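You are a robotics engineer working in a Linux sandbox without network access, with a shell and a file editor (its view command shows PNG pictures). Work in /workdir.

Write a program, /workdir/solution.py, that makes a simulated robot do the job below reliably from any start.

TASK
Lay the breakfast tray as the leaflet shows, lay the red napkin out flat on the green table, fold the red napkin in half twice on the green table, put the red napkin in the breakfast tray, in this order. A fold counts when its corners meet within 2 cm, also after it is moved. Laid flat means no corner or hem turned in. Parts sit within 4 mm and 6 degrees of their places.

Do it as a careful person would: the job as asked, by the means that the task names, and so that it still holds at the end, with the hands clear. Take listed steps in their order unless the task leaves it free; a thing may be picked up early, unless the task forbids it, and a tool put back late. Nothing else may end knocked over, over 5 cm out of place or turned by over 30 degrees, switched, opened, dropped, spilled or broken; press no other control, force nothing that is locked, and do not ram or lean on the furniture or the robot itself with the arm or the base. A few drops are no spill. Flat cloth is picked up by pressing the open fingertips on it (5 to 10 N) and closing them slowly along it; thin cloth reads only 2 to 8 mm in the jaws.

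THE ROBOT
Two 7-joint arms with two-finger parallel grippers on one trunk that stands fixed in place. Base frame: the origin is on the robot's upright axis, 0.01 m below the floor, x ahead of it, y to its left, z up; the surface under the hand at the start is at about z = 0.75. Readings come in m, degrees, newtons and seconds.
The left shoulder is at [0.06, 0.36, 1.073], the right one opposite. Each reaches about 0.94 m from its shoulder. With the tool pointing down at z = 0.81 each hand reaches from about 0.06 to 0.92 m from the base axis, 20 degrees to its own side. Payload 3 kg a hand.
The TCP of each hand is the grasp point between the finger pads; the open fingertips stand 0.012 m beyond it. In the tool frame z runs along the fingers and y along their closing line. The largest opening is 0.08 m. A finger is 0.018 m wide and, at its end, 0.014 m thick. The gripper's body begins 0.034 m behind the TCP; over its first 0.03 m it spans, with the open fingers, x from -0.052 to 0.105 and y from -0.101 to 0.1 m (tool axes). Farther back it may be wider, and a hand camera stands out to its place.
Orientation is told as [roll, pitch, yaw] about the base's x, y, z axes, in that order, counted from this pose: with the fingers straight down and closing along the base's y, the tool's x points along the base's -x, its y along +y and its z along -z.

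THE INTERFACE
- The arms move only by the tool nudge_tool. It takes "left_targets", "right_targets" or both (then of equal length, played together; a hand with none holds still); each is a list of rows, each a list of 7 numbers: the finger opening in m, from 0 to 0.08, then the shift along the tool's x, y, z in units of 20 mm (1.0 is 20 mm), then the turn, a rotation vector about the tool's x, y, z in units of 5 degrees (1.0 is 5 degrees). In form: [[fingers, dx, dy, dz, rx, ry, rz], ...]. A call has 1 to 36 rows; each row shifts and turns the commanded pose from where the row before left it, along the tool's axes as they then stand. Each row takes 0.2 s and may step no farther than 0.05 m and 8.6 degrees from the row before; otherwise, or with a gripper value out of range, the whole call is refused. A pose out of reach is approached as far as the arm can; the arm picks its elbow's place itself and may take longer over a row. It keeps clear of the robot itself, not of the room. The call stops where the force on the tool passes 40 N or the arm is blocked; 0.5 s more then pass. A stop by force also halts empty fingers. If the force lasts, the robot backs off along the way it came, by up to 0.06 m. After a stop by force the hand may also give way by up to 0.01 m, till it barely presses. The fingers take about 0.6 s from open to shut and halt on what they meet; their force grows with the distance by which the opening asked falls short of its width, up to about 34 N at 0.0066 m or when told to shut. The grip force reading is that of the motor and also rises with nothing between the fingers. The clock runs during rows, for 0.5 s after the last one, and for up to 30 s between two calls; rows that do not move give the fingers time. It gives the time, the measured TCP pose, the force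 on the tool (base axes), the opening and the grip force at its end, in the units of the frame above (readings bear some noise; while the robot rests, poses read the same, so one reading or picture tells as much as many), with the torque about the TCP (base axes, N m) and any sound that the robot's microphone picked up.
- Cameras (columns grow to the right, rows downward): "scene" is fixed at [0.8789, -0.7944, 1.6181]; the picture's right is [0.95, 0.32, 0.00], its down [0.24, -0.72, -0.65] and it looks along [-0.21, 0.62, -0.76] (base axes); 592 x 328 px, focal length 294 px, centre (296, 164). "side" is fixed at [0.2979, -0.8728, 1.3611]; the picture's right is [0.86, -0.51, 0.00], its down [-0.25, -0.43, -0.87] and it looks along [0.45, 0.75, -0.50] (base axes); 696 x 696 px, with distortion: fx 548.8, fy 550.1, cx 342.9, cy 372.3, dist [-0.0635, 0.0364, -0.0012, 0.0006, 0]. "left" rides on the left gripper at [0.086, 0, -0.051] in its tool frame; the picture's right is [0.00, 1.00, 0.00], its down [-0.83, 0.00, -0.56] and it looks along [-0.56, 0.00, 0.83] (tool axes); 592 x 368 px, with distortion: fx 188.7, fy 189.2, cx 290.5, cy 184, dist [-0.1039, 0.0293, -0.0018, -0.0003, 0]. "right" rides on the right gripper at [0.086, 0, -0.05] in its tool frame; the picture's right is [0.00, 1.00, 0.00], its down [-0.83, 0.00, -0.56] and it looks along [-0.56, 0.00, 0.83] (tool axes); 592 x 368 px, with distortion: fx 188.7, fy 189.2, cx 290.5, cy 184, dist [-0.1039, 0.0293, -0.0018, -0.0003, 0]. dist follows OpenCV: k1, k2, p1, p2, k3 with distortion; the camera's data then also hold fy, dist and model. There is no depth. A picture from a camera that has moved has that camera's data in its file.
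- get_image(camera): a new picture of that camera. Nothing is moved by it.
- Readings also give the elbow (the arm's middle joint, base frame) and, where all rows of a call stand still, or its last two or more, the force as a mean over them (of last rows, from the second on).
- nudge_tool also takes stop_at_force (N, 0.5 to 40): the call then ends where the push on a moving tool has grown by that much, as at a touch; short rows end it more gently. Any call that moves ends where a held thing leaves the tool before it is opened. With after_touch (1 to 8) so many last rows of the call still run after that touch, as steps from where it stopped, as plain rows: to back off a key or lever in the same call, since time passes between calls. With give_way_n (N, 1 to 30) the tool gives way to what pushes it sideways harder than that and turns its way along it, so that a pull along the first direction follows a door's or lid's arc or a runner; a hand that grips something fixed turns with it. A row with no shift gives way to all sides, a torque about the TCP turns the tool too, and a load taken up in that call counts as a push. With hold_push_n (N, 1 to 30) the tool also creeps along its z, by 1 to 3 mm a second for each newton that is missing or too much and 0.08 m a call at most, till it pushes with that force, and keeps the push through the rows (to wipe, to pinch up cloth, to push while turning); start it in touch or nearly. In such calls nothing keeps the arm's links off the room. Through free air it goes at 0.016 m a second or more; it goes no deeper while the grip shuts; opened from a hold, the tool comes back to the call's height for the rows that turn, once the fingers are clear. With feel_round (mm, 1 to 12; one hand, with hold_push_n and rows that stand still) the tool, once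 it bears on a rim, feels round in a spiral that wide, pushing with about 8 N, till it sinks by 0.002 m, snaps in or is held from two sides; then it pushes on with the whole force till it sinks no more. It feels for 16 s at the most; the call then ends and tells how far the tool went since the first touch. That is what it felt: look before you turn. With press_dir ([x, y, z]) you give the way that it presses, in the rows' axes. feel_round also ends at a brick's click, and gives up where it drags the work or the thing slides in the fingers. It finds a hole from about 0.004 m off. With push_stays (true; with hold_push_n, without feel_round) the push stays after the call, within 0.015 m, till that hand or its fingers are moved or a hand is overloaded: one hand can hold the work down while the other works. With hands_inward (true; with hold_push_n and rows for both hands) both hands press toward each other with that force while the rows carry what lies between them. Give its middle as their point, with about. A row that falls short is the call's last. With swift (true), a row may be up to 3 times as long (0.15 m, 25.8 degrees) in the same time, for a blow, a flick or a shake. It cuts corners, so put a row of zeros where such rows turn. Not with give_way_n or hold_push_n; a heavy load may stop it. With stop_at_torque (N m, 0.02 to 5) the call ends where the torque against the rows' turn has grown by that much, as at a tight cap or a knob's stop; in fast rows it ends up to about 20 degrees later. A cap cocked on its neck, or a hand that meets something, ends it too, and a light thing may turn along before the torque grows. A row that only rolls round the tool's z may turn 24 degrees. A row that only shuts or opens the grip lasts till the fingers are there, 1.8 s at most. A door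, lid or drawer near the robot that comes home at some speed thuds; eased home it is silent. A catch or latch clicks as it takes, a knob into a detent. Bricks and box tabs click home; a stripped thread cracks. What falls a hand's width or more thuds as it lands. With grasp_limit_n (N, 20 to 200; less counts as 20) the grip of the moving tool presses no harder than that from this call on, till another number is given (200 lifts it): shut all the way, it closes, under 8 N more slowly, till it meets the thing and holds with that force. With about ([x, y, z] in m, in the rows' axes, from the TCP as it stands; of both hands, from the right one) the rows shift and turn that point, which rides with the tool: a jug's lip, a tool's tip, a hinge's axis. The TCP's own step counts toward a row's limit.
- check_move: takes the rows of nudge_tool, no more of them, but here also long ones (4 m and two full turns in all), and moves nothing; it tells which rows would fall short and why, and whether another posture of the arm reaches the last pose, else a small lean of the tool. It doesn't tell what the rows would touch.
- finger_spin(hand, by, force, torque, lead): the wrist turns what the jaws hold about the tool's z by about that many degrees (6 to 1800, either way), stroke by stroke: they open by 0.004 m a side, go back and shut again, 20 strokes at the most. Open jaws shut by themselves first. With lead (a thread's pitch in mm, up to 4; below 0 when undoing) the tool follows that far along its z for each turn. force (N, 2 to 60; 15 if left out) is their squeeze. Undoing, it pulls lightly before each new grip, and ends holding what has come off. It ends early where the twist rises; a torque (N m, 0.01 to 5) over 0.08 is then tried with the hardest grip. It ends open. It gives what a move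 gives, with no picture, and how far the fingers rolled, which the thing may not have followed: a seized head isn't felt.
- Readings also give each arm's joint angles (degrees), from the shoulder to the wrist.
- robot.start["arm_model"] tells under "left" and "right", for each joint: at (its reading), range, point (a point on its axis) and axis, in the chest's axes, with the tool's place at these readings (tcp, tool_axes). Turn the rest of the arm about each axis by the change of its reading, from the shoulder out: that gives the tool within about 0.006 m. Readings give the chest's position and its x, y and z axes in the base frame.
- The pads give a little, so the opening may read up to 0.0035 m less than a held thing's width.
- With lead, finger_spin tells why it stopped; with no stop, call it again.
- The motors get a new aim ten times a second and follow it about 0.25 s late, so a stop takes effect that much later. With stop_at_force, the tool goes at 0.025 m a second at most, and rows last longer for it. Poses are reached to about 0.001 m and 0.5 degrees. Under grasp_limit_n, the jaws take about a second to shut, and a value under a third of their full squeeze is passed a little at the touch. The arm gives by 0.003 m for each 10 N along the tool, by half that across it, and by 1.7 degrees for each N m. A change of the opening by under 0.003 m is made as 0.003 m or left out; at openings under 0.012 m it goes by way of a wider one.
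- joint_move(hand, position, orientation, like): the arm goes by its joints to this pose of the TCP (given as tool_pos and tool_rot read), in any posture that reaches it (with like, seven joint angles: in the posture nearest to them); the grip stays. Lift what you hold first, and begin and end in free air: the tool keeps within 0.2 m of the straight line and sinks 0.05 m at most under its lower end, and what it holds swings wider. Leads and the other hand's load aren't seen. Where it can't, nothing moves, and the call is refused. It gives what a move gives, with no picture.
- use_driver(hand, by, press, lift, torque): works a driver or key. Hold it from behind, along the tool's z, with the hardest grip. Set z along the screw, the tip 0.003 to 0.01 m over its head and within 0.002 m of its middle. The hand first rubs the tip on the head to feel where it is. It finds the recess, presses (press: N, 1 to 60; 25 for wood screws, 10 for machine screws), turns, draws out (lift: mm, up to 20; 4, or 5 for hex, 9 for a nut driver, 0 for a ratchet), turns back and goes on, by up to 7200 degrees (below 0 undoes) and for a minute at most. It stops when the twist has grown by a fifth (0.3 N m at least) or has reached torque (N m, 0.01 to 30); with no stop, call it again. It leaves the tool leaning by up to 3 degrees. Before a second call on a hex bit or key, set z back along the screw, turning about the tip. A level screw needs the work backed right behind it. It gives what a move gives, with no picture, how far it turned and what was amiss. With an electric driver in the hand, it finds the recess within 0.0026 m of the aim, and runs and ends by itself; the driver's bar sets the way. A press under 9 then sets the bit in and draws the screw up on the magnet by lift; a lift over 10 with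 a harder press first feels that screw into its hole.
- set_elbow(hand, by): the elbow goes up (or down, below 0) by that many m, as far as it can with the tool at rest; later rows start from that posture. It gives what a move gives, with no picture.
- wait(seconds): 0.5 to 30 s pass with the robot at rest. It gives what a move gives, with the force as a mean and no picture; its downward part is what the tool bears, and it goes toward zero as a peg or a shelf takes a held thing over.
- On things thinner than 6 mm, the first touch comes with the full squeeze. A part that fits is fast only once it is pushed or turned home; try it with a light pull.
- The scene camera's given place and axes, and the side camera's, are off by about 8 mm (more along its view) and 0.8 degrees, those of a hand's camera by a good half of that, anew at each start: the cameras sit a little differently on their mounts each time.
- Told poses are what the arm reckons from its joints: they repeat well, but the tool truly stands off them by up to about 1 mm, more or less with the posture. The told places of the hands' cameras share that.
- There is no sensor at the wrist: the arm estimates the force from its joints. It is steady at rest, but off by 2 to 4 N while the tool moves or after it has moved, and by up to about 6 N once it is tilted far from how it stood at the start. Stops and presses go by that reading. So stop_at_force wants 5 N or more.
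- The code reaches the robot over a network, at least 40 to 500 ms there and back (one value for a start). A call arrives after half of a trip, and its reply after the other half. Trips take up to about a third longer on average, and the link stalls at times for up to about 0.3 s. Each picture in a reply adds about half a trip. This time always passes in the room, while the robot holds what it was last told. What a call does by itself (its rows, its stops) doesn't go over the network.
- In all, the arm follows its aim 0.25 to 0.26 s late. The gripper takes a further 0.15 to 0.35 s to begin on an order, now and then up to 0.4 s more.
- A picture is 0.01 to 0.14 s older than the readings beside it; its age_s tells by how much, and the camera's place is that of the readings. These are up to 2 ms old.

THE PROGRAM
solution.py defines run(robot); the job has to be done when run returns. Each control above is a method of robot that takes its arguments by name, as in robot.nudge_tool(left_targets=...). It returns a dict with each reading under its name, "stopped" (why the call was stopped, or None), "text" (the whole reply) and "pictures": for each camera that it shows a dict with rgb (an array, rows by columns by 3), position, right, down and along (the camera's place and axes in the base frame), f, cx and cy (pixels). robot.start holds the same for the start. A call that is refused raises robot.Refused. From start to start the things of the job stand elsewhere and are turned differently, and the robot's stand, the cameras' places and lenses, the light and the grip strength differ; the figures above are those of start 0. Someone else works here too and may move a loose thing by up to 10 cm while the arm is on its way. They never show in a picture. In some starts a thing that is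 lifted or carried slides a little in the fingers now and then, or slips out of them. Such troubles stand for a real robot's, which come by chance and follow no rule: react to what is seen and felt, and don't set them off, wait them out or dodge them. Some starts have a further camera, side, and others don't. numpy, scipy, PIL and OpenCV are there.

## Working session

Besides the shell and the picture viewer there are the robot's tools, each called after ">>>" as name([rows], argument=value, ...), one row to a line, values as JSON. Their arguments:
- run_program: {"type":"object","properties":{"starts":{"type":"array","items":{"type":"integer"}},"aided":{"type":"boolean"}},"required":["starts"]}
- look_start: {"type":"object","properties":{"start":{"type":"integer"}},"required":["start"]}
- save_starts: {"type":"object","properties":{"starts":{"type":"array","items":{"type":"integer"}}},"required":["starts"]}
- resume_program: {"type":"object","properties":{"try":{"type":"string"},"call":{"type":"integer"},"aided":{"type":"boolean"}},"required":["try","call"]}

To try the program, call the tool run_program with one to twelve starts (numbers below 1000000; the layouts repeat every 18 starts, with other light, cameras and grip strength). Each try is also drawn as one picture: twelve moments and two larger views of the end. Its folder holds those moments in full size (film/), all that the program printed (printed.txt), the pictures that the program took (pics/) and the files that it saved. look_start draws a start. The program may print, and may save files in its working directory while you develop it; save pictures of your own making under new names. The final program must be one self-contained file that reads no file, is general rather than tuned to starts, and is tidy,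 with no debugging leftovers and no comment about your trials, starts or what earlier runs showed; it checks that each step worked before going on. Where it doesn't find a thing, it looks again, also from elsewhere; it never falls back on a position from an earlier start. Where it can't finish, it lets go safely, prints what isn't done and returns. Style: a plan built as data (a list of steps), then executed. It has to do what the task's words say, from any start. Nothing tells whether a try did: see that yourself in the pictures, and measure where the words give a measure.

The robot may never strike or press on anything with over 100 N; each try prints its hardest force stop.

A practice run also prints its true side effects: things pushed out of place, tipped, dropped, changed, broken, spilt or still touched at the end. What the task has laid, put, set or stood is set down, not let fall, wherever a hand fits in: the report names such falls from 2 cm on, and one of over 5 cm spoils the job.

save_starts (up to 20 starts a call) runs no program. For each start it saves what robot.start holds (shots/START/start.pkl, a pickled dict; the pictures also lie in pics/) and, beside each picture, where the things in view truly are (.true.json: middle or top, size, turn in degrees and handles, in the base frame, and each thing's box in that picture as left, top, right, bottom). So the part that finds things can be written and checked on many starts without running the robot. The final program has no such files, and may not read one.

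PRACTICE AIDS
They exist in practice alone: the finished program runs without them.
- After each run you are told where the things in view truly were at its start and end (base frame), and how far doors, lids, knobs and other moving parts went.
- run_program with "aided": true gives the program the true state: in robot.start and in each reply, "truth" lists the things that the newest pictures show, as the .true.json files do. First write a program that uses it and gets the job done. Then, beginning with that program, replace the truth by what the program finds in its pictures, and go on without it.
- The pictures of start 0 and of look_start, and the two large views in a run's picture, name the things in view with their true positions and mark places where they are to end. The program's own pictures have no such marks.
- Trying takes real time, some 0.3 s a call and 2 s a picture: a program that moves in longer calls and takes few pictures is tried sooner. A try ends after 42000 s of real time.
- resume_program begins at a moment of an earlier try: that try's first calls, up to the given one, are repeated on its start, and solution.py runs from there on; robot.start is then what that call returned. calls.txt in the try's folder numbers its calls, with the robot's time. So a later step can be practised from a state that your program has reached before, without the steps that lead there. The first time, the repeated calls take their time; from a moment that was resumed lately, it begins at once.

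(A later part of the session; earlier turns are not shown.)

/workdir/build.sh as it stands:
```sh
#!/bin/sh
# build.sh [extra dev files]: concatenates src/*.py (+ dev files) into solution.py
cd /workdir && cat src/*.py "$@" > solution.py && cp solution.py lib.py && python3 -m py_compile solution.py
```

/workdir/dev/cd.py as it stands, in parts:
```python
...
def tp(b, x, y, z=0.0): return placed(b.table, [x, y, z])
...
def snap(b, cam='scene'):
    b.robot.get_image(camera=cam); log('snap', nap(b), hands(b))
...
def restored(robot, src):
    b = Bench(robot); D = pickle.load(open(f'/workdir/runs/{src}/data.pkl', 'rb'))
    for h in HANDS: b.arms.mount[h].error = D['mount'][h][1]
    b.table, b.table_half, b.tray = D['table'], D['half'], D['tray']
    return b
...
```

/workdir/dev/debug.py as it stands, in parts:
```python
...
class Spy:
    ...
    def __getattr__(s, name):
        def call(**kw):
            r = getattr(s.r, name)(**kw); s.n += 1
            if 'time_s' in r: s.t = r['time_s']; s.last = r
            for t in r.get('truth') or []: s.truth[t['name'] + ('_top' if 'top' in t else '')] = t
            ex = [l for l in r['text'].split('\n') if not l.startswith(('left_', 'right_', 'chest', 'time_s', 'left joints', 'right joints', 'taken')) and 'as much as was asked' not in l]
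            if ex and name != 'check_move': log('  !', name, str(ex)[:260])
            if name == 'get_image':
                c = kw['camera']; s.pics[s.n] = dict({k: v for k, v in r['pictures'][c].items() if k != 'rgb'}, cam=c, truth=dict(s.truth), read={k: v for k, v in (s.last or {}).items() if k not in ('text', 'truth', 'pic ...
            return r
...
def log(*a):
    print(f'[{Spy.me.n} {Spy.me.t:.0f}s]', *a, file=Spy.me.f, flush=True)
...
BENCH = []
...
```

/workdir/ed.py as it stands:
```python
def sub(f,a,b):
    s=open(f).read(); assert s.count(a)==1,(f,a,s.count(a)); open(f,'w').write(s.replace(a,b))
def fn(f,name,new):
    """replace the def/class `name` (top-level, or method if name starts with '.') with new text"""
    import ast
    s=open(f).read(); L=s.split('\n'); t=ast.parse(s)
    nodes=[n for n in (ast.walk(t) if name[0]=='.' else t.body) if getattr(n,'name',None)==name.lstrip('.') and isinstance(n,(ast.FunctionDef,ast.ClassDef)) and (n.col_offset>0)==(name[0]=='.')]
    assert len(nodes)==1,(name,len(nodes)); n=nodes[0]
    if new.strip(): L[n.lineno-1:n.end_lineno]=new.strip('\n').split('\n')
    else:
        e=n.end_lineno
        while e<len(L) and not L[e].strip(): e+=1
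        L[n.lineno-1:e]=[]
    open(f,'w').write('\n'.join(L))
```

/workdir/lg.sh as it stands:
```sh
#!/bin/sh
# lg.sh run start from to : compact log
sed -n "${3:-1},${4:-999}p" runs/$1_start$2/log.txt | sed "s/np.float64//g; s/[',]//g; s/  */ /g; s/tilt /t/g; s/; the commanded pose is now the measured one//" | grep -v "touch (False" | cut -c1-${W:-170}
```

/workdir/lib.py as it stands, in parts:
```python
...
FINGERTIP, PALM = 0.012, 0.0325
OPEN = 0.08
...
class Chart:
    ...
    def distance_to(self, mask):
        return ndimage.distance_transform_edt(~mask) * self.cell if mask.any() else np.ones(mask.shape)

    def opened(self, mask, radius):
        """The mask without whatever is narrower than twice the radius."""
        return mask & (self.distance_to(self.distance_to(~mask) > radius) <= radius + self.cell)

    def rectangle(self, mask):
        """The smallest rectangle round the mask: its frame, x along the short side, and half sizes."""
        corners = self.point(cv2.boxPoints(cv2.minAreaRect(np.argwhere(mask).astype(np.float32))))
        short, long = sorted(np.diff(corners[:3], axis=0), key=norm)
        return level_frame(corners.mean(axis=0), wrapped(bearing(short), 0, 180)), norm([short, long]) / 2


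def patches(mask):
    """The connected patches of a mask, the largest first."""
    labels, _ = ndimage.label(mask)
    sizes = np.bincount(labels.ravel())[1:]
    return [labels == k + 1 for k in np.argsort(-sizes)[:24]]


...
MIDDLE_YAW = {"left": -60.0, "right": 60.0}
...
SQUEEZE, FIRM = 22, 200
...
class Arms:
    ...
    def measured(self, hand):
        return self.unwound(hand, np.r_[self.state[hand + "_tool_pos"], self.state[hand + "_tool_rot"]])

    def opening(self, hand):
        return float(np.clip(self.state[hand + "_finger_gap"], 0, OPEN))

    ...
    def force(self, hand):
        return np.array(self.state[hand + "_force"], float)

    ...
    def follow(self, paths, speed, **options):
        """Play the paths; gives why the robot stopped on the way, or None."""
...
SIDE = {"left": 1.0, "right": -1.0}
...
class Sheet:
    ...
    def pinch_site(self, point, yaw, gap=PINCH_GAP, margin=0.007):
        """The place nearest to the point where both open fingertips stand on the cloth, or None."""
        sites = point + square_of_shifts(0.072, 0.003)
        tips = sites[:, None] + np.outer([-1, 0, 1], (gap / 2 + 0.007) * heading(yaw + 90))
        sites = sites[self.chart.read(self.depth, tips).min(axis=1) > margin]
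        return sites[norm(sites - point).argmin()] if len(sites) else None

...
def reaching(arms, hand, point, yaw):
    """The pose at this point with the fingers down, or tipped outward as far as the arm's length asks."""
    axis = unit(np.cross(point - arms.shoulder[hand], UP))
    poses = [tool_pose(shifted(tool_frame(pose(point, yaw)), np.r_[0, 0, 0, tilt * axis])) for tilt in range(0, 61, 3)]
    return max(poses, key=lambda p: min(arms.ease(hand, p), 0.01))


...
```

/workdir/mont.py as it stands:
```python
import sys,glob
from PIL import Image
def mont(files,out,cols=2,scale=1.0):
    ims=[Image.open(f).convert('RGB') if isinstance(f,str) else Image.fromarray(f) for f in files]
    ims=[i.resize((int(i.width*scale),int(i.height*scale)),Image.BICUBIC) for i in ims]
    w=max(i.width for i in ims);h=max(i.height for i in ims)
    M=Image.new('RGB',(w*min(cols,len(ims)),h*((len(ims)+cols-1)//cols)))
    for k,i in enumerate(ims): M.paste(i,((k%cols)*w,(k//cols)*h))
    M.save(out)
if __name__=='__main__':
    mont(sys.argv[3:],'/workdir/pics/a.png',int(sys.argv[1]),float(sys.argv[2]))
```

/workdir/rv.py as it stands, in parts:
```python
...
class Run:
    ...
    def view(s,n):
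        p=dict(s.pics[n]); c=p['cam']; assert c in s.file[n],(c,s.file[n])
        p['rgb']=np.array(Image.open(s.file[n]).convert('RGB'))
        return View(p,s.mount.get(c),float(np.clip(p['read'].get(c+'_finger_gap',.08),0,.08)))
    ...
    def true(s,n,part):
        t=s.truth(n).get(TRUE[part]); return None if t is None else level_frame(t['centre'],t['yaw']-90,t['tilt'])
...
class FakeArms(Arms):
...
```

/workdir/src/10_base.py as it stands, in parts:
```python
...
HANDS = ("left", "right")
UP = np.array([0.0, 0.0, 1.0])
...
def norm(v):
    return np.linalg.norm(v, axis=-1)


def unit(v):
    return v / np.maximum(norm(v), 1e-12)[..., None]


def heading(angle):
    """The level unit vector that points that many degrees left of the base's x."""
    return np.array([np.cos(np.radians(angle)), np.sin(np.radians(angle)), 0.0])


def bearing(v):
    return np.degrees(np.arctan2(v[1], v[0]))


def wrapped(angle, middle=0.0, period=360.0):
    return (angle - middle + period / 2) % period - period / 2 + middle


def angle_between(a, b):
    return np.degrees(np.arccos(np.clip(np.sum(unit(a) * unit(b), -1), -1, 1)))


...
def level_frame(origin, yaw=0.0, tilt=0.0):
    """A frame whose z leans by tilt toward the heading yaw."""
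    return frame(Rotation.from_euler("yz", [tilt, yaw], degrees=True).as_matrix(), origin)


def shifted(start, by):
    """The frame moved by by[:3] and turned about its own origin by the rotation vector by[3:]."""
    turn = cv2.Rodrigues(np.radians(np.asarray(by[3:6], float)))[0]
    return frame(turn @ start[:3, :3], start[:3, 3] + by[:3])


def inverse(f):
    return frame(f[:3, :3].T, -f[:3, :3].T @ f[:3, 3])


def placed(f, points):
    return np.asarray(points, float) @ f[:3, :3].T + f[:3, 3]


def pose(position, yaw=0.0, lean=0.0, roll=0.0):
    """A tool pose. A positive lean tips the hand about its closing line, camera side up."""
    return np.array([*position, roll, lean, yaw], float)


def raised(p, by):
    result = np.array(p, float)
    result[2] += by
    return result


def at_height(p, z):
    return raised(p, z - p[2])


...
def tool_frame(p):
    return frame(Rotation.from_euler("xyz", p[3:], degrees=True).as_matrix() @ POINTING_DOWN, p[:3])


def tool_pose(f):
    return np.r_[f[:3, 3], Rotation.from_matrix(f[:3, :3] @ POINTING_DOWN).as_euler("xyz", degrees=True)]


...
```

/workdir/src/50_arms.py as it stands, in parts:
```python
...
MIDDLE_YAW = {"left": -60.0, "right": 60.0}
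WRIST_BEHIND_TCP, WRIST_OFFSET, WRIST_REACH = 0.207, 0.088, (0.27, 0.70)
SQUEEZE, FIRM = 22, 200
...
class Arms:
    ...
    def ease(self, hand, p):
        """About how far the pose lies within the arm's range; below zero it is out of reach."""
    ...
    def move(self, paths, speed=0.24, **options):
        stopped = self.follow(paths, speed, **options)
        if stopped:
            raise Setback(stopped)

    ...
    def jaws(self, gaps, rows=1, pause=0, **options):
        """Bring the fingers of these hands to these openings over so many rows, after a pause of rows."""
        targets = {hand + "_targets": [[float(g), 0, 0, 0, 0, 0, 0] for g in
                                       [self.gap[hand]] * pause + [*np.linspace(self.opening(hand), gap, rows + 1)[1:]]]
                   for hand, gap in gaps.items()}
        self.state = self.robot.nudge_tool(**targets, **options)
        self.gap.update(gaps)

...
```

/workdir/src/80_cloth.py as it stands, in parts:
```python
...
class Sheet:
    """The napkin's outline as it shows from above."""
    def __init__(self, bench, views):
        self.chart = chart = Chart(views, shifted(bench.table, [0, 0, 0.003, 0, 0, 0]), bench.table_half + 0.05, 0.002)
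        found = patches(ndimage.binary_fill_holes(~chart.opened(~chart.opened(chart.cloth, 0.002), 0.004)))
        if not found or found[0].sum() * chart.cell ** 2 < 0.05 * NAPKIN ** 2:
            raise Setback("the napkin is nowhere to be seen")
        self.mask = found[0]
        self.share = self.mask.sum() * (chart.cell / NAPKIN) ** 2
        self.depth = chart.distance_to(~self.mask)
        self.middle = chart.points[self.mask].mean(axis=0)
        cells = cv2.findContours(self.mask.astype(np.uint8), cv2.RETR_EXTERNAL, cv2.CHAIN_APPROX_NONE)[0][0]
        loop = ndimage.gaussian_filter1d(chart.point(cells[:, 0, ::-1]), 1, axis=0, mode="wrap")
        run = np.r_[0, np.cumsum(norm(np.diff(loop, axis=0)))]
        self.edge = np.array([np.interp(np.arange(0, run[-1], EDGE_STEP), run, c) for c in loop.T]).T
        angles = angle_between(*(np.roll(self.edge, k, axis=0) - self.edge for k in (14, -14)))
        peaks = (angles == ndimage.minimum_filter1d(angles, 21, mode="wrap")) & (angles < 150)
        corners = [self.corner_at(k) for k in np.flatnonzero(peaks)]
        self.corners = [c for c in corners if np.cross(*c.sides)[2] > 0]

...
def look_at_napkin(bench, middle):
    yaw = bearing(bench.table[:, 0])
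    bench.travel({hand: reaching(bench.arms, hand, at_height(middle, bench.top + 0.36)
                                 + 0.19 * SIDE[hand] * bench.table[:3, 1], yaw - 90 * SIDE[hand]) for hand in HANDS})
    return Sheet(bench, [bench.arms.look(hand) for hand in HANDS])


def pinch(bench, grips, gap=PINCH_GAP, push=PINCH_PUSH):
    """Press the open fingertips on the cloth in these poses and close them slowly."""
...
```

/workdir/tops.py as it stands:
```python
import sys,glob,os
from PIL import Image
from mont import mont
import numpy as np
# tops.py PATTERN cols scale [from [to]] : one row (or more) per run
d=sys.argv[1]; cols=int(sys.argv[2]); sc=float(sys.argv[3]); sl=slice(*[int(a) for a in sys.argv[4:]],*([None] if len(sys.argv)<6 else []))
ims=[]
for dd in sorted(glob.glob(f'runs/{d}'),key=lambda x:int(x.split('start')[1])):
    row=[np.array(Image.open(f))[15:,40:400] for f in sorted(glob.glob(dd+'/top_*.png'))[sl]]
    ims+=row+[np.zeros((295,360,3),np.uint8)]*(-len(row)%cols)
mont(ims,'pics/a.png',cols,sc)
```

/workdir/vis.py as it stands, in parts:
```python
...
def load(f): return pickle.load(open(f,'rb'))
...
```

View /workdir/pics/a.png

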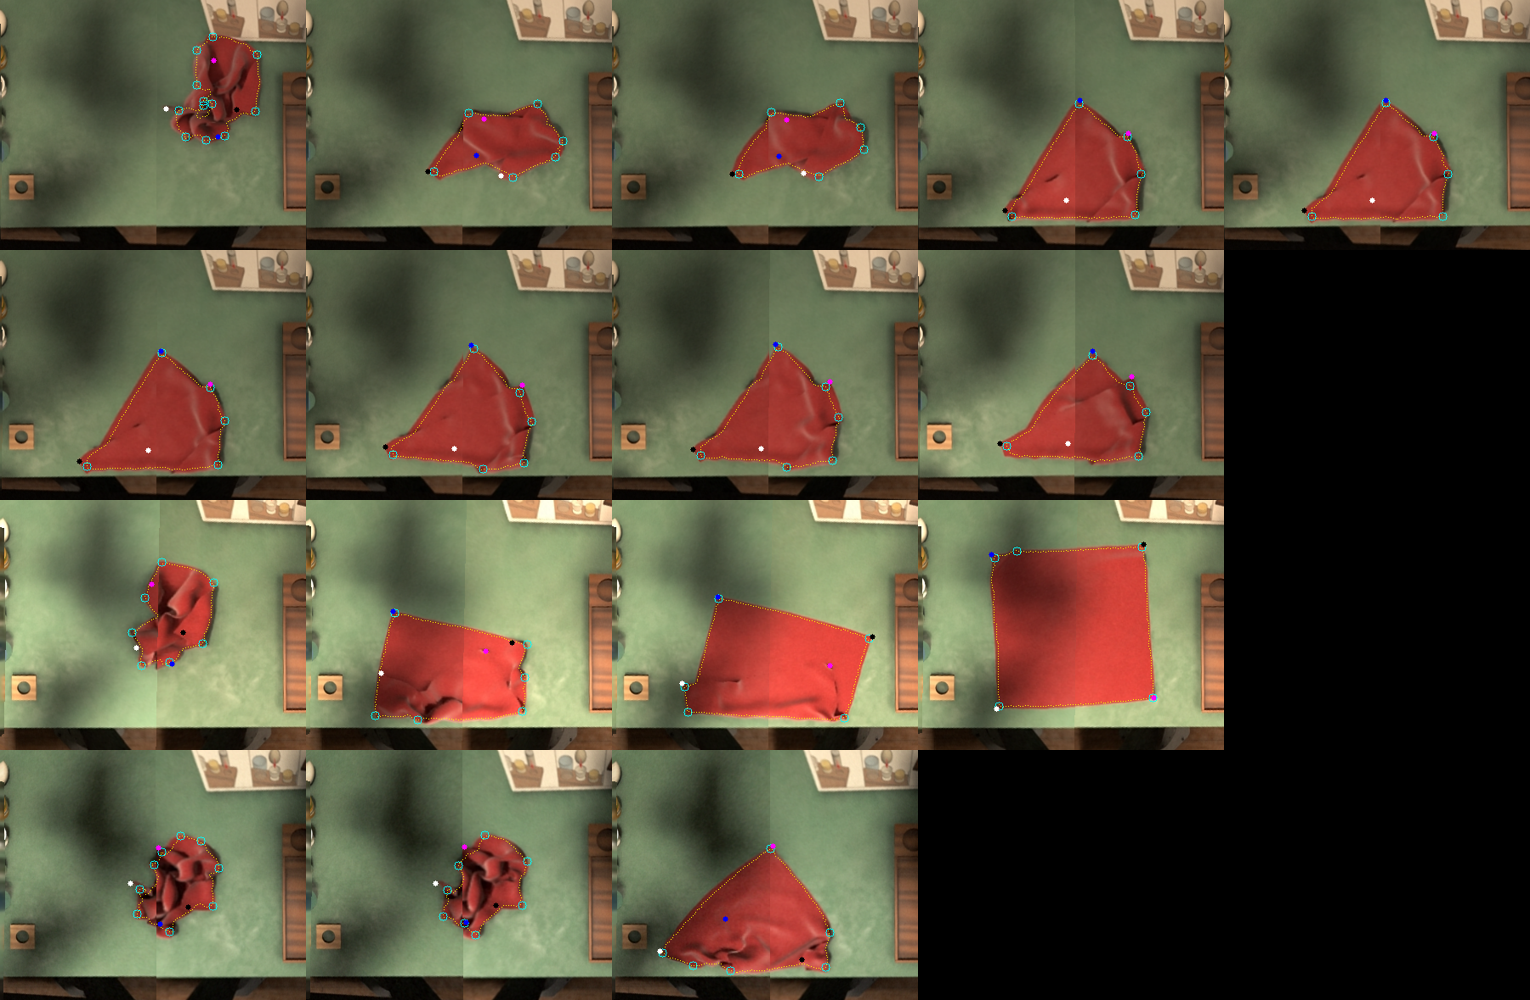

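```bash
cd /workdir
grep -h "stopped in row" runs/015_start3/log.txt | sed -n 2p | cut -c1-300; sed -n 95,110p runs/015_start3/calls.txt | cut -c1-200; OMP_NUM_THREADS=1 python - <<'E'
import json,glob,pickle
from rv import *
A=FakeArms()
for s in range(18):
    T={}
    for f in glob.glob(f'/workdir/shots/{s}/pics/*true.json'):
        j=json.load(open(f))
        for t in (j if isinstance(j,list) else j.get('things',j)): T[t['name']+('_top' if 'top' in t else '')]=t
    t=T['green table_top']; F=level_frame(t['top'],wrapped(t['yaw']+90,0,180)); l=placed(inverse(F),T['breakfast tray leaflet']['centre'])
    d=[norm((placed(F,[x,y,0])-A.shoulder[h])[:2]) for h,y in (('left',.25),('right',-.05)) for x in (-.31,.02)]
    print(s,np.round(t['top'][:2],2),round(bearing(F[:,0])),'leaf',np.round([l[0]-.097,l[1]+.21],2),np.round(d,2))
st=pickle.load(open('shots/0/start.pkl','rb')); print(st['arm_model']['left'])
E
```

```text
[80 204s] FAIL stopped in row 32 (left hand): the force on the tool passed its limit at 53 N (the readings are from after the stop); the commanded pose is now the measured one
95 234.9 s nudge_tool
96 235.2 s get_image
97 235.7 s get_image
98 239.0 s nudge_tool
99 242.3 s nudge_tool
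100 245.0 s nudge_tool
101 247.0 s nudge_tool
102 249.0 s nudge_tool
103 250.2 s nudge_tool
104 252.2 s nudge_tool
105 253.9 s nudge_tool
106 257.7 s nudge_tool
107 258.0 s get_image
108 258.5 s get_image
109 263.1 s nudge_tool
110 266.9 s nudge_toolTraceback (most recent call last):
  File "<stdin>", line 9, in <module>
KeyError: 'breakfast tray leaflet'
```

```bash
cd /workdir && cat > lay.py <<'E'
import json,glob,pickle
from rv import *
def truth(s):
    T={}
    for f in glob.glob(f'/workdir/shots/{s}/pics/*true.json'):
        j=json.load(open(f))
        for t in (j if isinstance(j,list) else j.get('things',j)): T[t['name']+('_top' if 'top' in t else '')]=t
    return T
def table(s):
    t=truth(s)['green table_top']; return level_frame(t['top'],wrapped(t['yaw']+90,0,180))
E
OMP_NUM_THREADS=1 python - <<'E'
from lay import *
A=FakeArms()
for s in range(18):
    T=truth(s); F=table(s); l=placed(inverse(F),T['breakfast tray leaflet']['centre']) if 'breakfast tray leaflet' in T else np.zeros(3)*np.nan
    d=[norm((placed(F,[x,y,0])-A.shoulder[h])[:2]) for h,y in (('left',.25),('right',-.05)) for x in (-.31,.02)]
    print(s,np.round(F[:2,3],2),round(bearing(F[:,0])),'leaf',np.round([l[0]-.097,l[1]+.21],2),np.round(d,2))
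st=pickle.load(open('shots/0/start.pkl','rb')); print(st['arm_model']['left']); print([ (j['range'],j['axis']) for j in st['arm_model']['right']['joints']] if 'joints' in st['arm_model']['right'] else '')
E
```

```text
0 [0.76 0.03] 1 leaf [nan nan] [0.4  0.73 0.52 0.8 ]
1 [ 0.66 -0.17] 12 leaf [nan nan] [0.43 0.63 0.32 0.65]
2 [0.73 0.05] 10 leaf [ 0.09 -0.04] [0.34 0.65 0.48 0.79]
3 [ 0.6  -0.06] 3 leaf [ 0.08 -0.04] [0.29 0.57 0.33 0.61]
4 [ 0.74 -0.02] -6 leaf [ 0.12 -0.  ] [0.42 0.74 0.49 0.75]
5 [ 0.67 -0.15] -11 leaf [ 0.1  -0.02] [0.4  0.72 0.37 0.64]
6 [ 0.7  -0.14] -10 leaf [nan nan] [0.43 0.75 0.4  0.68]
7 [ 0.66 -0.13] 2 leaf [nan nan] [0.37 0.65 0.34 0.65]
8 [ 0.65 -0.12] -5 leaf [ 0.13 -0.02] [0.36 0.67 0.35 0.63]
9 [ 0.65 -0.06] 4 leaf [ 0.12 -0.01] [0.32 0.61 0.37 0.66]
10 [ 0.56 -0.14] -1 leaf [0.1  0.04] [0.32 0.58 0.26 0.55]
11 [ 0.73 -0.08] 6 leaf [nan nan] [0.4  0.69 0.41 0.73]
12 [ 0.62 -0.04] 4 leaf [ 0.09 -0.02] [0.29 0.58 0.35 0.64]
13 [0.72 0.07] 5 leaf [nan nan] [0.34 0.66 0.5  0.78]
14 [ 0.78 -0.07] 2 leaf [nan nan] [0.44 0.75 0.47 0.78]
15 [ 0.76 -0.1 ] -6 leaf [ 0.14 -0.02] [0.46 0.78 0.46 0.75]
16 [ 0.61 -0.26] -5 leaf [ 0.11 -0.02] [0.43 0.7  0.25 0.56]
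17 [0.76 0.07] 9 leaf [nan nan] [0.36 0.68 0.52 0.82]
{'at': [5.17, 4.04, 4.05, 125.4, -0.41, 50.7, 9.5], 'range': [[-164.0, 164.0], [-99.0, 99.0], [-164.0, 164.0], [6.0, 174.0], [-164.0, 164.0], [-33.0, 179.0], [-209.0, 119.0]], 'point': [[0.06, 0.36, 0.0], [0.06, 0.36, 0.0], [0.0822, 0.358, 0.3152], [0.1634, 0.3448, 0.3094], [0.5078, 0.288, 0.1292], [0.5078, 0.288, 0.1292], [0.5943, 0.2736, 0.022]], 'axis': [[0.0, 0.0, -1.0], [0.0901, 0.9959, 0.0], [-0.0702, 0.0064, -0.9975], [0.1601, 0.9871, -0.005], [-0.7619, 0.1268, 0.6351], [0.1646, 0.9864, 0.0006], [0.0021, -0.0009, 1.0]], 'slides': [False, False, False, False, False, False, False], 'tcp': [0.5941, 0.2737, -0.078], 'tool_axes': [[-1.0, -0.0004, 0.0021], [-0.0004, 1.0, 0.0009], [-0.0021, 0.0009, -1.0]]}
```

```bash
cd /workdir && sed -n 76,112p src/30_view.py && python - <<'E'
from ed import *
f='src/80_cloth.py'
sub(f,'''        found = patches(ndimage.binary_fill_holes(~chart.opened(~chart.opened(chart.cloth, 0.002), 0.004)))
''','''        red = chart.opened(chart.closest["red"] & ~chart.bare, 0.002)
        fringe = (chart.closest["red"] | chart.closest["wood"]) & ~chart.bare & (chart.distance_to(red) < 0.007)
        found = patches(ndimage.binary_fill_holes(~chart.opened(~fringe, 0.004)))
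''')
sub(f,'''        angles = angle_between(''','''        self.edge += np.cross(unit(np.roll(self.edge, -2, axis=0) - np.roll(self.edge, 2, axis=0)), UP) * chart.cell / 2
        angles = angle_between(''')
sub('dev/debug.py',"'right joints', 'taken'","'right joints', 'taken', 'stops so far'")
E
./build.sh; cat > tc.py <<'E'
import sys
from rv import *
class B: pass
def sheets(d):
    R=Run(d); b=B(); b.table,b.table_half,b.tray=R.table,R.half,R.tray; b.top=R.table[2,3]
    for f in sorted(glob.glob(d+'/mask_*.npz')):
        n=int(f[-8:-4]); yield n,b,Sheet(b,[R.view(n-1),R.view(n)]),np.load(f)['own']
if __name__=='__main__':
  for d in sys.argv[1:]:
    for n,b,s,own in sheets('runs/'+d):
        print(d,n,round(s.share,3),[(round(c.angle),round(c.bluntness*1e3),round(1e3*norm((own-c.point)[:,:2]).min())) for c in s.corners if c.angle<112])
E
OMP_NUM_THREADS=1 python tc.py 015_start8 015_start3 015_start12
```

```text
    def ignore(self, points):
        """Mask what lies behind the convex thing that these points span."""
        hull = cv2.convexHull(np.round(self.project(points)).astype(np.int32))
        cv2.fillConvexPoly(self.clear, hull, 0)
        cv2.polylines(self.clear, [hull], True, 0, 4)

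    def pixels(self, points):
        """Where points given in the camera's own frame show."""
        depth = np.maximum(points[..., 2], 1e-3)
        x, y = points[..., 0] / depth, points[..., 1] / depth
        k1, k2, p1, p2, k3 = self.dist
        r = np.minimum(x * x + y * y, 9.0)
        scale = 1 + r * (k1 + r * (k2 + r * k3))
        return np.stack([x * scale + 2 * p1 * x * y + p2 * (r + 2 * x * x),
                         y * scale + 2 * p2 * x * y + p1 * (r + 2 * y * y)], -1) * self.focal + self.centre

    def project(self, points):
        return self.pixels(placed(inverse(self.frame), points))

    def shows(self, pixels):
        return sample(self.clear, pixels) > 0.99

    def colours(self, points):
        """For each colour, which of the points show in it; under "seen", which show at all."""
        pixels = self.project(points)
        seen = self.shows(pixels)
        return {"seen": seen, **{name: seen & (sample(mask, pixels) > 0.5) for name, mask in self.masks.items()}}

    def trace(self, points, tangents):
        """Pixels and outward normals of an outline given in the camera's frame."""
        pixels = self.pixels(points)
        along = unit(self.pixels(points + 0.0005 * tangents) - pixels)
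        return pixels, np.stack([-along[..., 1], along[..., 0]], -1)

    def support(self, shape, where, shifts=np.zeros((1, 3))):
        """How much of the shape's outline lies on edges, and how much of it shows, for each shift."""
015_start8 40 0.259 [(104, 3, 59), (98, 2, 37), (69, 9, 43)]
015_start8 59 0.582 [(109, 2, 169), (90, 6, 37), (91, 5, 3), (89, 6, 107)]
015_start8 78 0.729 [(94, 2, 2), (91, 6, 4), (97, 1, 73)]
015_start8 98 1.055 [(100, 4, 2), (90, 3, 1), (108, 1, 3), (91, 2, 3)]
015_start3 40 0.27 [(109, 7, 48), (95, 9, 23)]
015_start3 55 0.284 [(110, 7, 156), (109, 3, 131), (107, 5, 47), (76, 6, 6), (108, 5, 26)]
015_start3 66 0.283 [(92, 7, 134), (69, 11, 3)]
015_start3 86 0.455 [(99, 7, 171), (94, 7, 2), (77, 10, 25)]
015_start3 97 0.462 [(99, 7, 175), (98, 4, 2), (78, 10, 28)]
015_start3 108 0.467 [(97, 5, 176), (94, 5, 3), (78, 10, 28)]
015_start3 119 0.455 [(102, 7, 174), (93, 3, 4), (62, 18, 23)]
015_start3 130 0.459 [(94, 6, 177), (92, 2, 4), (68, 13, 0), (97, 8, 31)]
015_start3 141 0.424 [(96, 5, 179), (88, 3, 2), (69, 11, 4)]
015_start12 40 0.229 [(82, 1, 39), (83, 5, 65), (97, 6, 21), (106, 2, 62)]
015_start12 48 0.239 [(76, 4, 50), (80, 5, 66), (92, 7, 21), (110, 3, 61)]
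015_start12 68 0.584 [(80, 7, 70), (92, 5, 4), (82, 7, 10)]
```

```bash
cd /workdir && python - <<'E'
from ed import *
sub('src/50_arms.py','(0.27, 0.70)','(0.22, 0.705)')
fn('src/80_cloth.py','reaching','''
def tipped(p, toward, angle):
    """The pose with its fingers swung by this angle from straight down toward a level direction."""
    return tool_pose(shifted(tool_frame(p), np.r_[0, 0, 0, angle * unit(np.cross(toward, UP))]))


def reaching(arms, hand, point, yaw):
    """The pose at this point with the fingers down, or tipped outward as far as the arm's length asks."""
    outward = point - arms.shoulder[hand]
    poses = [tipped(pose(point, yaw), outward, tilt) for tilt in range(0, 61 if norm(outward[:2]) > 0.5 else 1, 3)]
    return max(poses, key=lambda p: min(arms.ease(hand, p), 0.01))
''')
E
cat > dev/x.py <<'E'
def miss(pairs):
    o = own(); return [((o[i] - o[j]) @ BENCH[-1].table[:3, :3] * 1e3).round().astype(int).tolist() for i, j in pairs]
def fold(b, grips, line, way, tilt=40, rise=.9, short=0., z=.03, speed=.12):
    a = b.arms; pinch(b, grips)
    paths = {}
    for h, g in grips.items():
        L = 2 * (line - g[:3]) @ way - short
        paths[h] = [tipped(pose(at_height(g[:3], b.top + z) + way * L * (1 - np.cos(t)) / 2 + UP * rise * (L / 2 - .02) * np.sin(t) ** 1.3, g[5]), -way, tilt * t / np.pi) for t in np.linspace(0, 3.1415, 9)[1:]]
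    a.move({h: p[:4] for h, p in paths.items()}, speed); snap(b)
    a.move({h: p[4:] for h, p in paths.items()}, speed); snap(b); snap(b, list(grips)[0])
    a.jaws(dict.fromkeys(grips, .04), 5); snap(b, list(grips)[0])
    a.move({h: [a.aim[h] + np.r_[way * .03 + UP * .03, 0, 0, 0], pose(raised(a.aim[h], .1)[:3] + way * .03, grips[h][5])] for h in grips}, .08); a.gap.update(dict.fromkeys(grips, OPEN))
@spied
def run(robot):
    b = restored(robot, '015_start8')
    a = b.arms; Y = bearing(b.table[:, 0]); M = tp(b, -.14, .1); ex, ey = b.table[:3, 0], b.table[:3, 1]
    s = look_at_napkin(b, M); F, half = s.chart.rectangle(s.mask); y = wrapped(bearing(F[:, 0]), Y, 90); F = level_frame(F[:3, 3], y); log(half)
    fold(b, {h: pose(placed(F, [.168, .146 * SIDE[h], .009]), y) for h in HANDS}, F[:3, 3], -F[:3, 0])
    s = look_at_napkin(b, M); F, half = s.chart.rectangle(s.mask); log('FOLD1', miss([(1, 0), (2, 3)]), half); y = bearing(F[:, 0])
    fold(b, {'left': pose(placed(F, [-.01, .165, .011]), y - 90)}, F[:3, 3], -F[:3, 1])
    s = look_at_napkin(b, M); F, half = s.chart.rectangle(s.mask); log('FOLD2', miss([(0, 3), (1, 3), (2, 3)]), half)
E
./build.sh dev/debug.py dev/cd.py dev/x.py && python -c "import solution"
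```

```text
(no output)
```

>>> resume_program(try="015_start8", call=98, aided=true)

```text
start 8: the program ran to its end; ended at 248 s after 19 calls; force stops 1, the hardest at 46 N; side effects: none; picture: runs/016_start8/film.png
truly, at the start (base frame, m): blue juice glass middle [0.684, 0.289, 0.785], turned -95.0 degrees; white egg cup middle [0.555, 0.289, 0.77], turned -84.0 degrees; small honey jar middle [0.484, 0.188, 0.767], turned -155.0 degrees; salt shaker middle [0.777, 0.237, 0.776], turned 175.0 degrees; white egg middle [0.412, 0.022, 0.764], turned 4.0 degrees; red napkin middle [0.546, -0.047, 0.766], its own corners [[0.501, 0.039, 0.745], [0.456, -0.044, 0.751], [0.526, -0.077, 0.787], [0.648, -0.014, 0.745]], 27% lying open; green table top [0.648, -0.122, 0.744], turned -95.0 degrees; breakfast tray top [0.435, -0.429, 0.75], turned -95.0 degrees; breakfast tray middle [0.469, -0.432, 0.753], turned -95.0 degrees; egg rest middle [0.435, 0.309, 0.751], turned -95.0 degrees; breakfast tray leaflet middle [0.852, -0.369, 0.877], turned -97.0 degrees
truly, at the end (base frame, m): blue juice glass middle [0.524, 0.355, 0.785], turned -80.0 degrees; white egg cup middle [0.663, 0.343, 0.77], turned -69.0 degrees; small honey jar middle [0.733, 0.336, 0.767], turned -141.0 degrees; salt shaker middle [0.598, 0.352, 0.776], turned -172.0 degrees; white egg middle [0.797, 0.331, 0.764], turned 84.0 degrees; red napkin middle [0.467, -0.04, 0.75], its own corners [[0.392, 0.185, 0.745], [0.662, -0.041, 0.745], [0.39, -0.186, 0.746], [0.35, -0.189, 0.745]], 57% lying open; green table top [0.648, -0.122, 0.744], turned -95.0 degrees; breakfast tray top [0.435, -0.429, 0.75], turned -95.0 degrees; egg rest middle [0.435,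 0.309, 0.751], turned -95.0 degrees; breakfast tray middle [0.469, -0.432, 0.753], turned -95.0 degrees
 * .03 + UP * .03, 0, 0, 0], pose(raised(a.aim[h], .1)[:3] + way * .03, grips[h][5])] for h in grips}, .08); a.gap.update(dict.fromkeys(grips, OPEN))
    ~~~~~~^^^^^^^^^^^^^^^^^^^^^^^^^^^^^^^^^^^^^^^^^^^^^^^^^^^^^^^^^^^^^^^^^^^^^^^^^^^^^^^^^^^^^^^^^^^^^^^^^^^^^^^^^^^^^^^^^^^^^^^^^^^^^^^^^^^^^
  File "solution.py", line 699, in move
    raise Setback(stopped)
<run_path>.Setback: the arm fell short
```

```bash
cd /workdir && W=170 ./lg.sh 016 8 | sed 's/\.0\b//g'; ls runs/016_start8/pics/*png | tail -16 | xargs -n1 basename | tr '\n' ' '
```

```text
[6 212s] sheet 1.055 ([[-307 281 6] [58 293 1] [82 -65 1] [-280 -89 1]] 0.99 11)
[6 212s] [0.1858 0.1899]
[11 232s] pinch [(l [46 258 39] 0 [1 1 -1]) (r [63 -31 39] 1.9 [-0 1 -0])]
[13 235s] snap ([[-287 283 1] [55 151 1] [-78 -43 140] [-280 -89 1]] 0.69 171) [(l [-121 251 163] 0 [1 -1 -0]) (r [-105 -41 162] 1.9 [1 -0 1])]
[15 242s] snap ([[-285 283 1] [5 83 1] [-242 -66 24] [-289 -92 1]] 0.56 43) [(l [-289 242 29] 0 [-1 -2 0]) (r [-272 -51 30] 1.9 [0 0 1])]
[16 242s] snap ([[-285 283 1] [5 83 1] [-242 -66 24] [-289 -92 1]] 0.56 43) [(l [-289 242 29] 0 [-1 -2 0]) (r [-272 -51 30] 1.9 [0 0 1])]
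[18 245s] snap ([[-285 283 1] [5 83 1] [-247 -83 12] [-291 -93 1]] 0.57 42) [(l [-288 242 29] 40 [-1 -2 0]) (r [-272 -51 30] 40 [-0 -0 0])]
[19 248s] ! nudge_tool ["left hand out of reach approached as far as the arm can: row 5 (row 5: the arm would meet the robots body; short by 0.006 m and 4 degrees)"]
[19 248s] Traceback (most recent call last):
 File "solution.py" line 1357 in run
 try: fn(spy)
 ~~^^^^^
 File "solution.py" line 1463 in run
 fold(b {h: pose(placed(F [.168 .146 * SIDE[h] .009]) y) for h in HANDS} F[:3 3] -F[:3 0])
 ~~~~^^^^^^^^^^^^^^^^^^^^^^^^^^^^^^^^^^^^^^^^^^^^^^^^^^^^^^^^^^^^^^^^^^^^^^^^^^^^^^^^^^^^^^^^^^^^^^
 File "solution.py" line 1457 in fold
 a.move({h: [a.aim[h] + np.r_[way * .03 + UP * .03 0 0 0] pose(raised(a.aim[h] .1)[:3] + way * .03 grips[h][5])] for h in grips} .08); a.gap.update(dict.fromkeys(grips OP
 ~~~~~~^^^^^^^^^^^^^^^^^^^^^^^^^^^^^^^^^^^^^^^^^^^^^^^^^^^^^^^^^^^^^^^^^^^^^^^^^^^^^^^^^^^^^^^^^^^^^^^^^^^^^^^^^^^^^^^^^^^^^^^^^^^^^^^^^^^^^
 File "solution.py" line 699 in move
 raise Setback(stopped)
<run_path>.Setback: the arm fell short

[19 248s] END real 72
125_right.png 127_left.png 128_right.png 130_left.png 131_right.png 140_scene.png 142_scene.png 143_left.png 145_left.png 
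```

```bash
cd /workdir && cp dev/x.py dev/x_fold.py && cat > dev/x.py <<'E'
@spied
def run(robot):
    b = restored(robot, '015_start8')
    a = b.arms; Y = bearing(b.table[:, 0]); M = tp(b, -.14, .1); ex, ey = b.table[:3, 0], b.table[:3, 1]
    rng = np.random.default_rng(int(robot.start.get('time_s', 0) * 10))
    for k in range(36):
        s = look_at_napkin(b, M); sx = (-1) ** k
        gap, push, margin, rows = (float(rng.choice(v)) for v in ([.04, .05, .065], [6, 10], [.008, .015], [10, 22]))
        G = {}; ang = {}
        for h in HANDS:
            c = s.edge[(s.edge @ (sx * ex + SIDE[h] * ey)).argmax()]; ang[h] = int(rng.choice([0, 45, 90])); yaw = wrapped(Y + ang[h] * sx * SIDE[h], MIDDLE_YAW[h] / 2, 180)
            G[h] = pose(at_height(s.pinch_site(c, yaw, gap, margin), b.top + FINGERTIP), yaw)
        a.gap.update(dict.fromkeys(HANDS, gap))
        a.follow({h: [raised(G[h], .025)] for h in HANDS}, .24)
        a.follow({h: [raised(G[h], .005)] for h in HANDS}, .025, stop_at_force=7)
        a.jaws(dict.fromkeys(HANDS, gap), rows=1, pause=7, hold_push_n=push, push_stays=True)
        info = {h: (round((a.measured(h)[2] - b.top) * 1e3, 1), round(a.measured(h)[3], 2), a.force(h)[2], round(float(np.array(a.state[h + '_moment']) @ heading(G[h][5])), 2)) for h in HANDS}
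        a.jaws(dict.fromkeys(HANDS, 0.), rows=int(rows), hold_push_n=push, grasp_limit_n=FIRM)
        for h in HANDS: a.aim[h] = a.measured(h)
        a.follow({h: [raised(a.aim[h], .025)] for h in HANDS}, .05)
        for h in HANDS: log('T', h[0], sx, gap, push, margin, rows, ang[h], *info[h], round(a.opening(h) * 1e3, 1))
        a.follow({h: [raised(a.aim[h], -.015) + np.r_[.006 * (sx * ex + SIDE[h] * ey), 0, 0, 0]] for h in HANDS}, .02, stop_at_force=7)
        a.jaws(dict.fromkeys(HANDS, OPEN), 4)
E
./build.sh dev/debug.py dev/cd.py dev/x.py && python -c "import solution"
```

```text
(no output)
```

>>> resume_program(try="015_start8", call=98, aided=true)

```text
start 8: the program ran to its end; ended at 1347 s after 363 calls; force stops 0; side effects: none; picture: runs/017_start8/film.png
truly, at the start (base frame, m): blue juice glass middle [0.684, 0.289, 0.785], turned -95.0 degrees; white egg cup middle [0.555, 0.289, 0.77], turned -84.0 degrees; small honey jar middle [0.484, 0.188, 0.767], turned -155.0 degrees; salt shaker middle [0.777, 0.237, 0.776], turned 175.0 degrees; white egg middle [0.412, 0.022, 0.764], turned 4.0 degrees; red napkin middle [0.546, -0.047, 0.766], its own corners [[0.501, 0.039, 0.745], [0.456, -0.044, 0.751], [0.526, -0.077, 0.787], [0.648, -0.014, 0.745]], 27% lying open; green table top [0.648, -0.122, 0.744], turned -95.0 degrees; breakfast tray top [0.435, -0.429, 0.75], turned -95.0 degrees; breakfast tray middle [0.469, -0.432, 0.753], turned -95.0 degrees; egg rest middle [0.435, 0.309, 0.751], turned -95.0 degrees; breakfast tray leaflet middle [0.852, -0.369, 0.877], turned -97.0 degrees
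truly, at the end (base frame, m): blue juice glass middle [0.524, 0.355, 0.785], turned -80.0 degrees; white egg cup middle [0.663, 0.343, 0.77], turned -69.0 degrees; small honey jar middle [0.733, 0.336, 0.767], turned -141.0 degrees; salt shaker middle [0.598, 0.352, 0.776], turned -172.0 degrees; white egg middle [0.797, 0.331, 0.764], turned 84.0 degrees; red napkin middle [0.611, 0.004, 0.748], its own corners [[0.473, 0.215, 0.756], [0.795, 0.139, 0.772], [0.756, -0.206, 0.756], [0.404, -0.115, 0.745]], 86% lying open; green table top [0.648, -0.122, 0.744], turned -95.0 degrees; breakfast tray top [0.435, -0.429, 0.75], turned -95.0 degrees; egg rest middle [0.435, 0.309, 0.751], turned -95.0 degrees; breakfast tray middle [0.469, -0.432, 0.753], turned -95.0 degrees; egg boiler leaflet middle [0.755, 0.089, 0.542], turned -95.0 degrees
```

```bash
cd /workdir && W=130 ./lg.sh 017 8 | grep -v sheet | sed 's/^[^]]*] T //; s/\.0\b//g; s/0\.0/./g' | paste - - ; python tops.py '017_*' 10 0.4
```

```text
l 1 .4 6 .08 10 45 14.3 -0.1 5.7 0.15 0	r 1 .4 6 .08 10 45 13.7 0.1 4.9 .4 1.9
l -1 .5 6 .15 22 45 14.1 0 4.8 0.13 1.9	r -1 .5 6 .15 22 45 13.9 0.1 5.2 -0.4 0
[30 309s] ! nudge_tool [stopped in row 20 (left hand): the held thing left the tool]	l 1 .5 10 .08 22 90 14.1 0 8.9 0.29 1.9
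r 1 .5 10 .08 22 45 13.5 0.1 10.4 -0.21 2.2	l -1 .5 10 .08 22 0 14.1 0 4 .7 2.2
r -1 .5 10 .08 22 90 14.1 0 2.7 -0.25 1.9	l 1 .65 10 .15 22 90 14.1 0.1 9.9 -0.13 2.2
r 1 .65 10 .15 22 90 13.6 -0.1 9.2 -0.17 2.2	l -1 .65 10 .15 22 0 14 -0.1 16.7 0.58 1.9
r -1 .65 10 .15 22 90 13.8 0 8.8 -0.18 2.2	[70 419s] ! nudge_tool [stopped in row 9 (right hand): the held thing left the tool]
l 1 .5 10 .15 10 0 14.1 0 9.8 0.27 1.9	r 1 .5 10 .15 10 0 13.7 0 9 -0.25 1.5
l -1 .4 6 .15 22 0 14.2 0.1 7.3 0.14 1.9	r -1 .4 6 .15 22 0 13.9 -0.1 4.7 -0.14 1.5
l 1 .5 10 .08 22 45 14.2 -0.1 10.3 0.32 0	r 1 .5 10 .08 22 45 13.8 0 9.1 .8 1.9
l -1 .65 6 .08 22 45 14.2 0.1 7.1 .9 2.2	r -1 .65 6 .08 22 45 13.9 0.1 5.4 -0.45 0
[110 552s] ! nudge_tool [stopped in row 9 (left hand): the held thing left the tool]	l 1 .65 6 .08 10 0 14.2 0 5.9 .8 1.9
r 1 .65 6 .08 10 90 13.7 0.1 5.3 -0.3 2.2	l -1 .5 6 .08 10 90 14.1 0.1 10.7 -0.16 2.2
r -1 .5 6 .08 10 90 13.9 -0.1 4.6 -0.23 2.2	l 1 .4 6 .08 10 90 14.4 0 6 0.11 1.9
r 1 .4 6 .08 10 0 13.8 0.1 6.7 -0.14 1.9	[140 625s] ! nudge_tool [stopped in row 9 (left hand): the held thing left the tool]
l -1 .65 10 .15 10 0 14.2 0 13.7 0.26 2.2	r -1 .65 10 .15 10 0 13.9 0 9.7 -0.34 0
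l 1 .5 10 .15 10 45 14.1 -0.1 10.6 0.18 0.7	r 1 .5 10 .15 10 0 13.7 -0.1 10.8 -0.34 1.9
[160 696s] ! nudge_tool [stopped in row 21 (right hand): the held thing left the tool]	l -1 .5 6 .08 22 45 14.1 0 6.3 0.32 2.2
r -1 .5 6 .08 22 45 14 0 4.8 -0.18 1.9	l 1 .4 6 .08 10 90 14.1 0 6.4 -.9 1.9
r 1 .4 6 .08 10 45 13.8 -0.1 6.1 -.3 1.9	l -1 .4 10 .08 10 90 13.9 0.1 16.2 -0.13 1.9
r -1 .4 10 .08 10 90 13.8 0 4.9 -0.11 1.9	l 1 .65 10 .08 22 90 13.9 0.1 10.3 -0.31 2.2
r 1 .65 10 .08 22 90 13.6 0 8.7 -0.22 2.6	[200 804s] ! nudge_tool [stopped in row 8 (left hand): the held thing left the tool]
l -1 .65 10 .08 10 90 14.1 0 10.9 .9 1.9	r -1 .65 10 .08 10 90 13.9 -0.1 10.1 -0.19 2.2
l 1 .4 10 .15 22 45 14.1 -0.1 10.6 0.24 0	r 1 .4 10 .15 22 45 13.6 0.1 9.8 -0.1 1.9
l -1 .4 6 .15 10 90 14.2 0.1 6.5 -0.15 1.5	r -1 .4 6 .15 10 0 13.7 0 10.5 -0.11 0
[230 904s] ! nudge_tool [stopped in row 20 (left hand): the held thing left the tool]	l 1 .65 6 .15 22 0 14.2 0.1 6 0.19 1.9
r 1 .65 6 .15 22 45 13.6 0 6.2 -0 1.9	[240 931s] ! nudge_tool [stopped in row 21 (right hand): the held thing left the tool]
l -1 .5 10 .15 22 90 14.2 0.1 7.3 -0.11 1.9	r -1 .5 10 .15 22 0 13.8 -0.1 6.9 -0.19 1.9
l 1 .5 10 .15 22 45 14.2 0 9.9 0.21 0	r 1 .5 10 .15 22 45 13.8 0 9.9 -.5 1.9
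l -1 .4 10 .08 22 0 14.3 0 10.6 0.13 0	r -1 .4 10 .08 22 45 13.7 0.1 14.4 -0.25 0
l 1 .4 10 .15 10 45 14.2 -0.2 9.2 0.11 1.9	r 1 .4 10 .15 10 45 13.9 0.2 9.9 -0.11 1.9
[280 1081s] ! nudge_tool [stopped in row 20 (left hand): the held thing left the tool]	l -1 .65 6 .15 22 0 14.4 0.1 6.1 -.1 1.9
r -1 .65 6 .15 22 0 13.8 -0.1 5.3 -0.22 0	[290 1109s] ! nudge_tool [stopped in row 19 (right hand): the held thing left the tool]
l 1 .65 10 .08 22 45 14.2 -0.1 9.8 0.22 2.2	r 1 .65 10 .08 22 90 13.7 0 10.9 .1 2.2
l -1 .4 10 .08 22 90 14.1 0.2 14.4 -0.42 1.9	r -1 .4 10 .08 22 45 14 -0.1 11.6 -0.23 1.9
l 1 .65 10 .08 22 90 14.1 0 11.4 -.3 2.2	r 1 .65 10 .08 22 90 13.8 0 11.6 -0.19 2.2
l -1 .4 10 .08 10 45 14.4 0.1 7.2 .7 1.9	r -1 .4 10 .08 10 90 13.9 -0.1 10.1 -.4 1.9
[330 1234s] ! nudge_tool [stopped in row 18 (right hand): the held thing left the tool]	l 1 .5 10 .15 22 45 14.1 0 11.2 -.4 1.9
r 1 .5 10 .15 22 45 13.7 0 11 .5 1.9	l -1 .4 6 .15 10 0 14.2 0.1 4.4 .8 0
r -1 .4 6 .15 10 0 14 -0.1 6.7 -.6 1.5	l 1 .5 6 .15 22 45 14.2 -0.1 5 0.18 2.2
r 1 .5 6 .15 22 45 14.8 0 6.3 .2 2.2	l -1 .4 6 .08 22 45 14.2 0 5.8 0.11 1.9
r -1 .4 6 .08 22 90 14.3 0 4.8 -0.22 1.9	[363 1347s] END real 2496
```

```bash
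cd /workdir
python - <<'E'
from PIL import Image
import numpy as np,glob
from mont import mont
t=sorted(glob.glob('/workdir/runs/017_start8/top_*'))
mont(['runs/016_start8/pics/140_scene.png','runs/016_start8/pics/142_scene.png',np.hstack([np.array(Image.open(t[k]))[:,70:360] for k in (8,20)]),np.hstack([np.array(Image.open(t[k]))[:,70:360] for k in (30,35)])],'pics/a.png',2)
E
```

```text
(no output)
```

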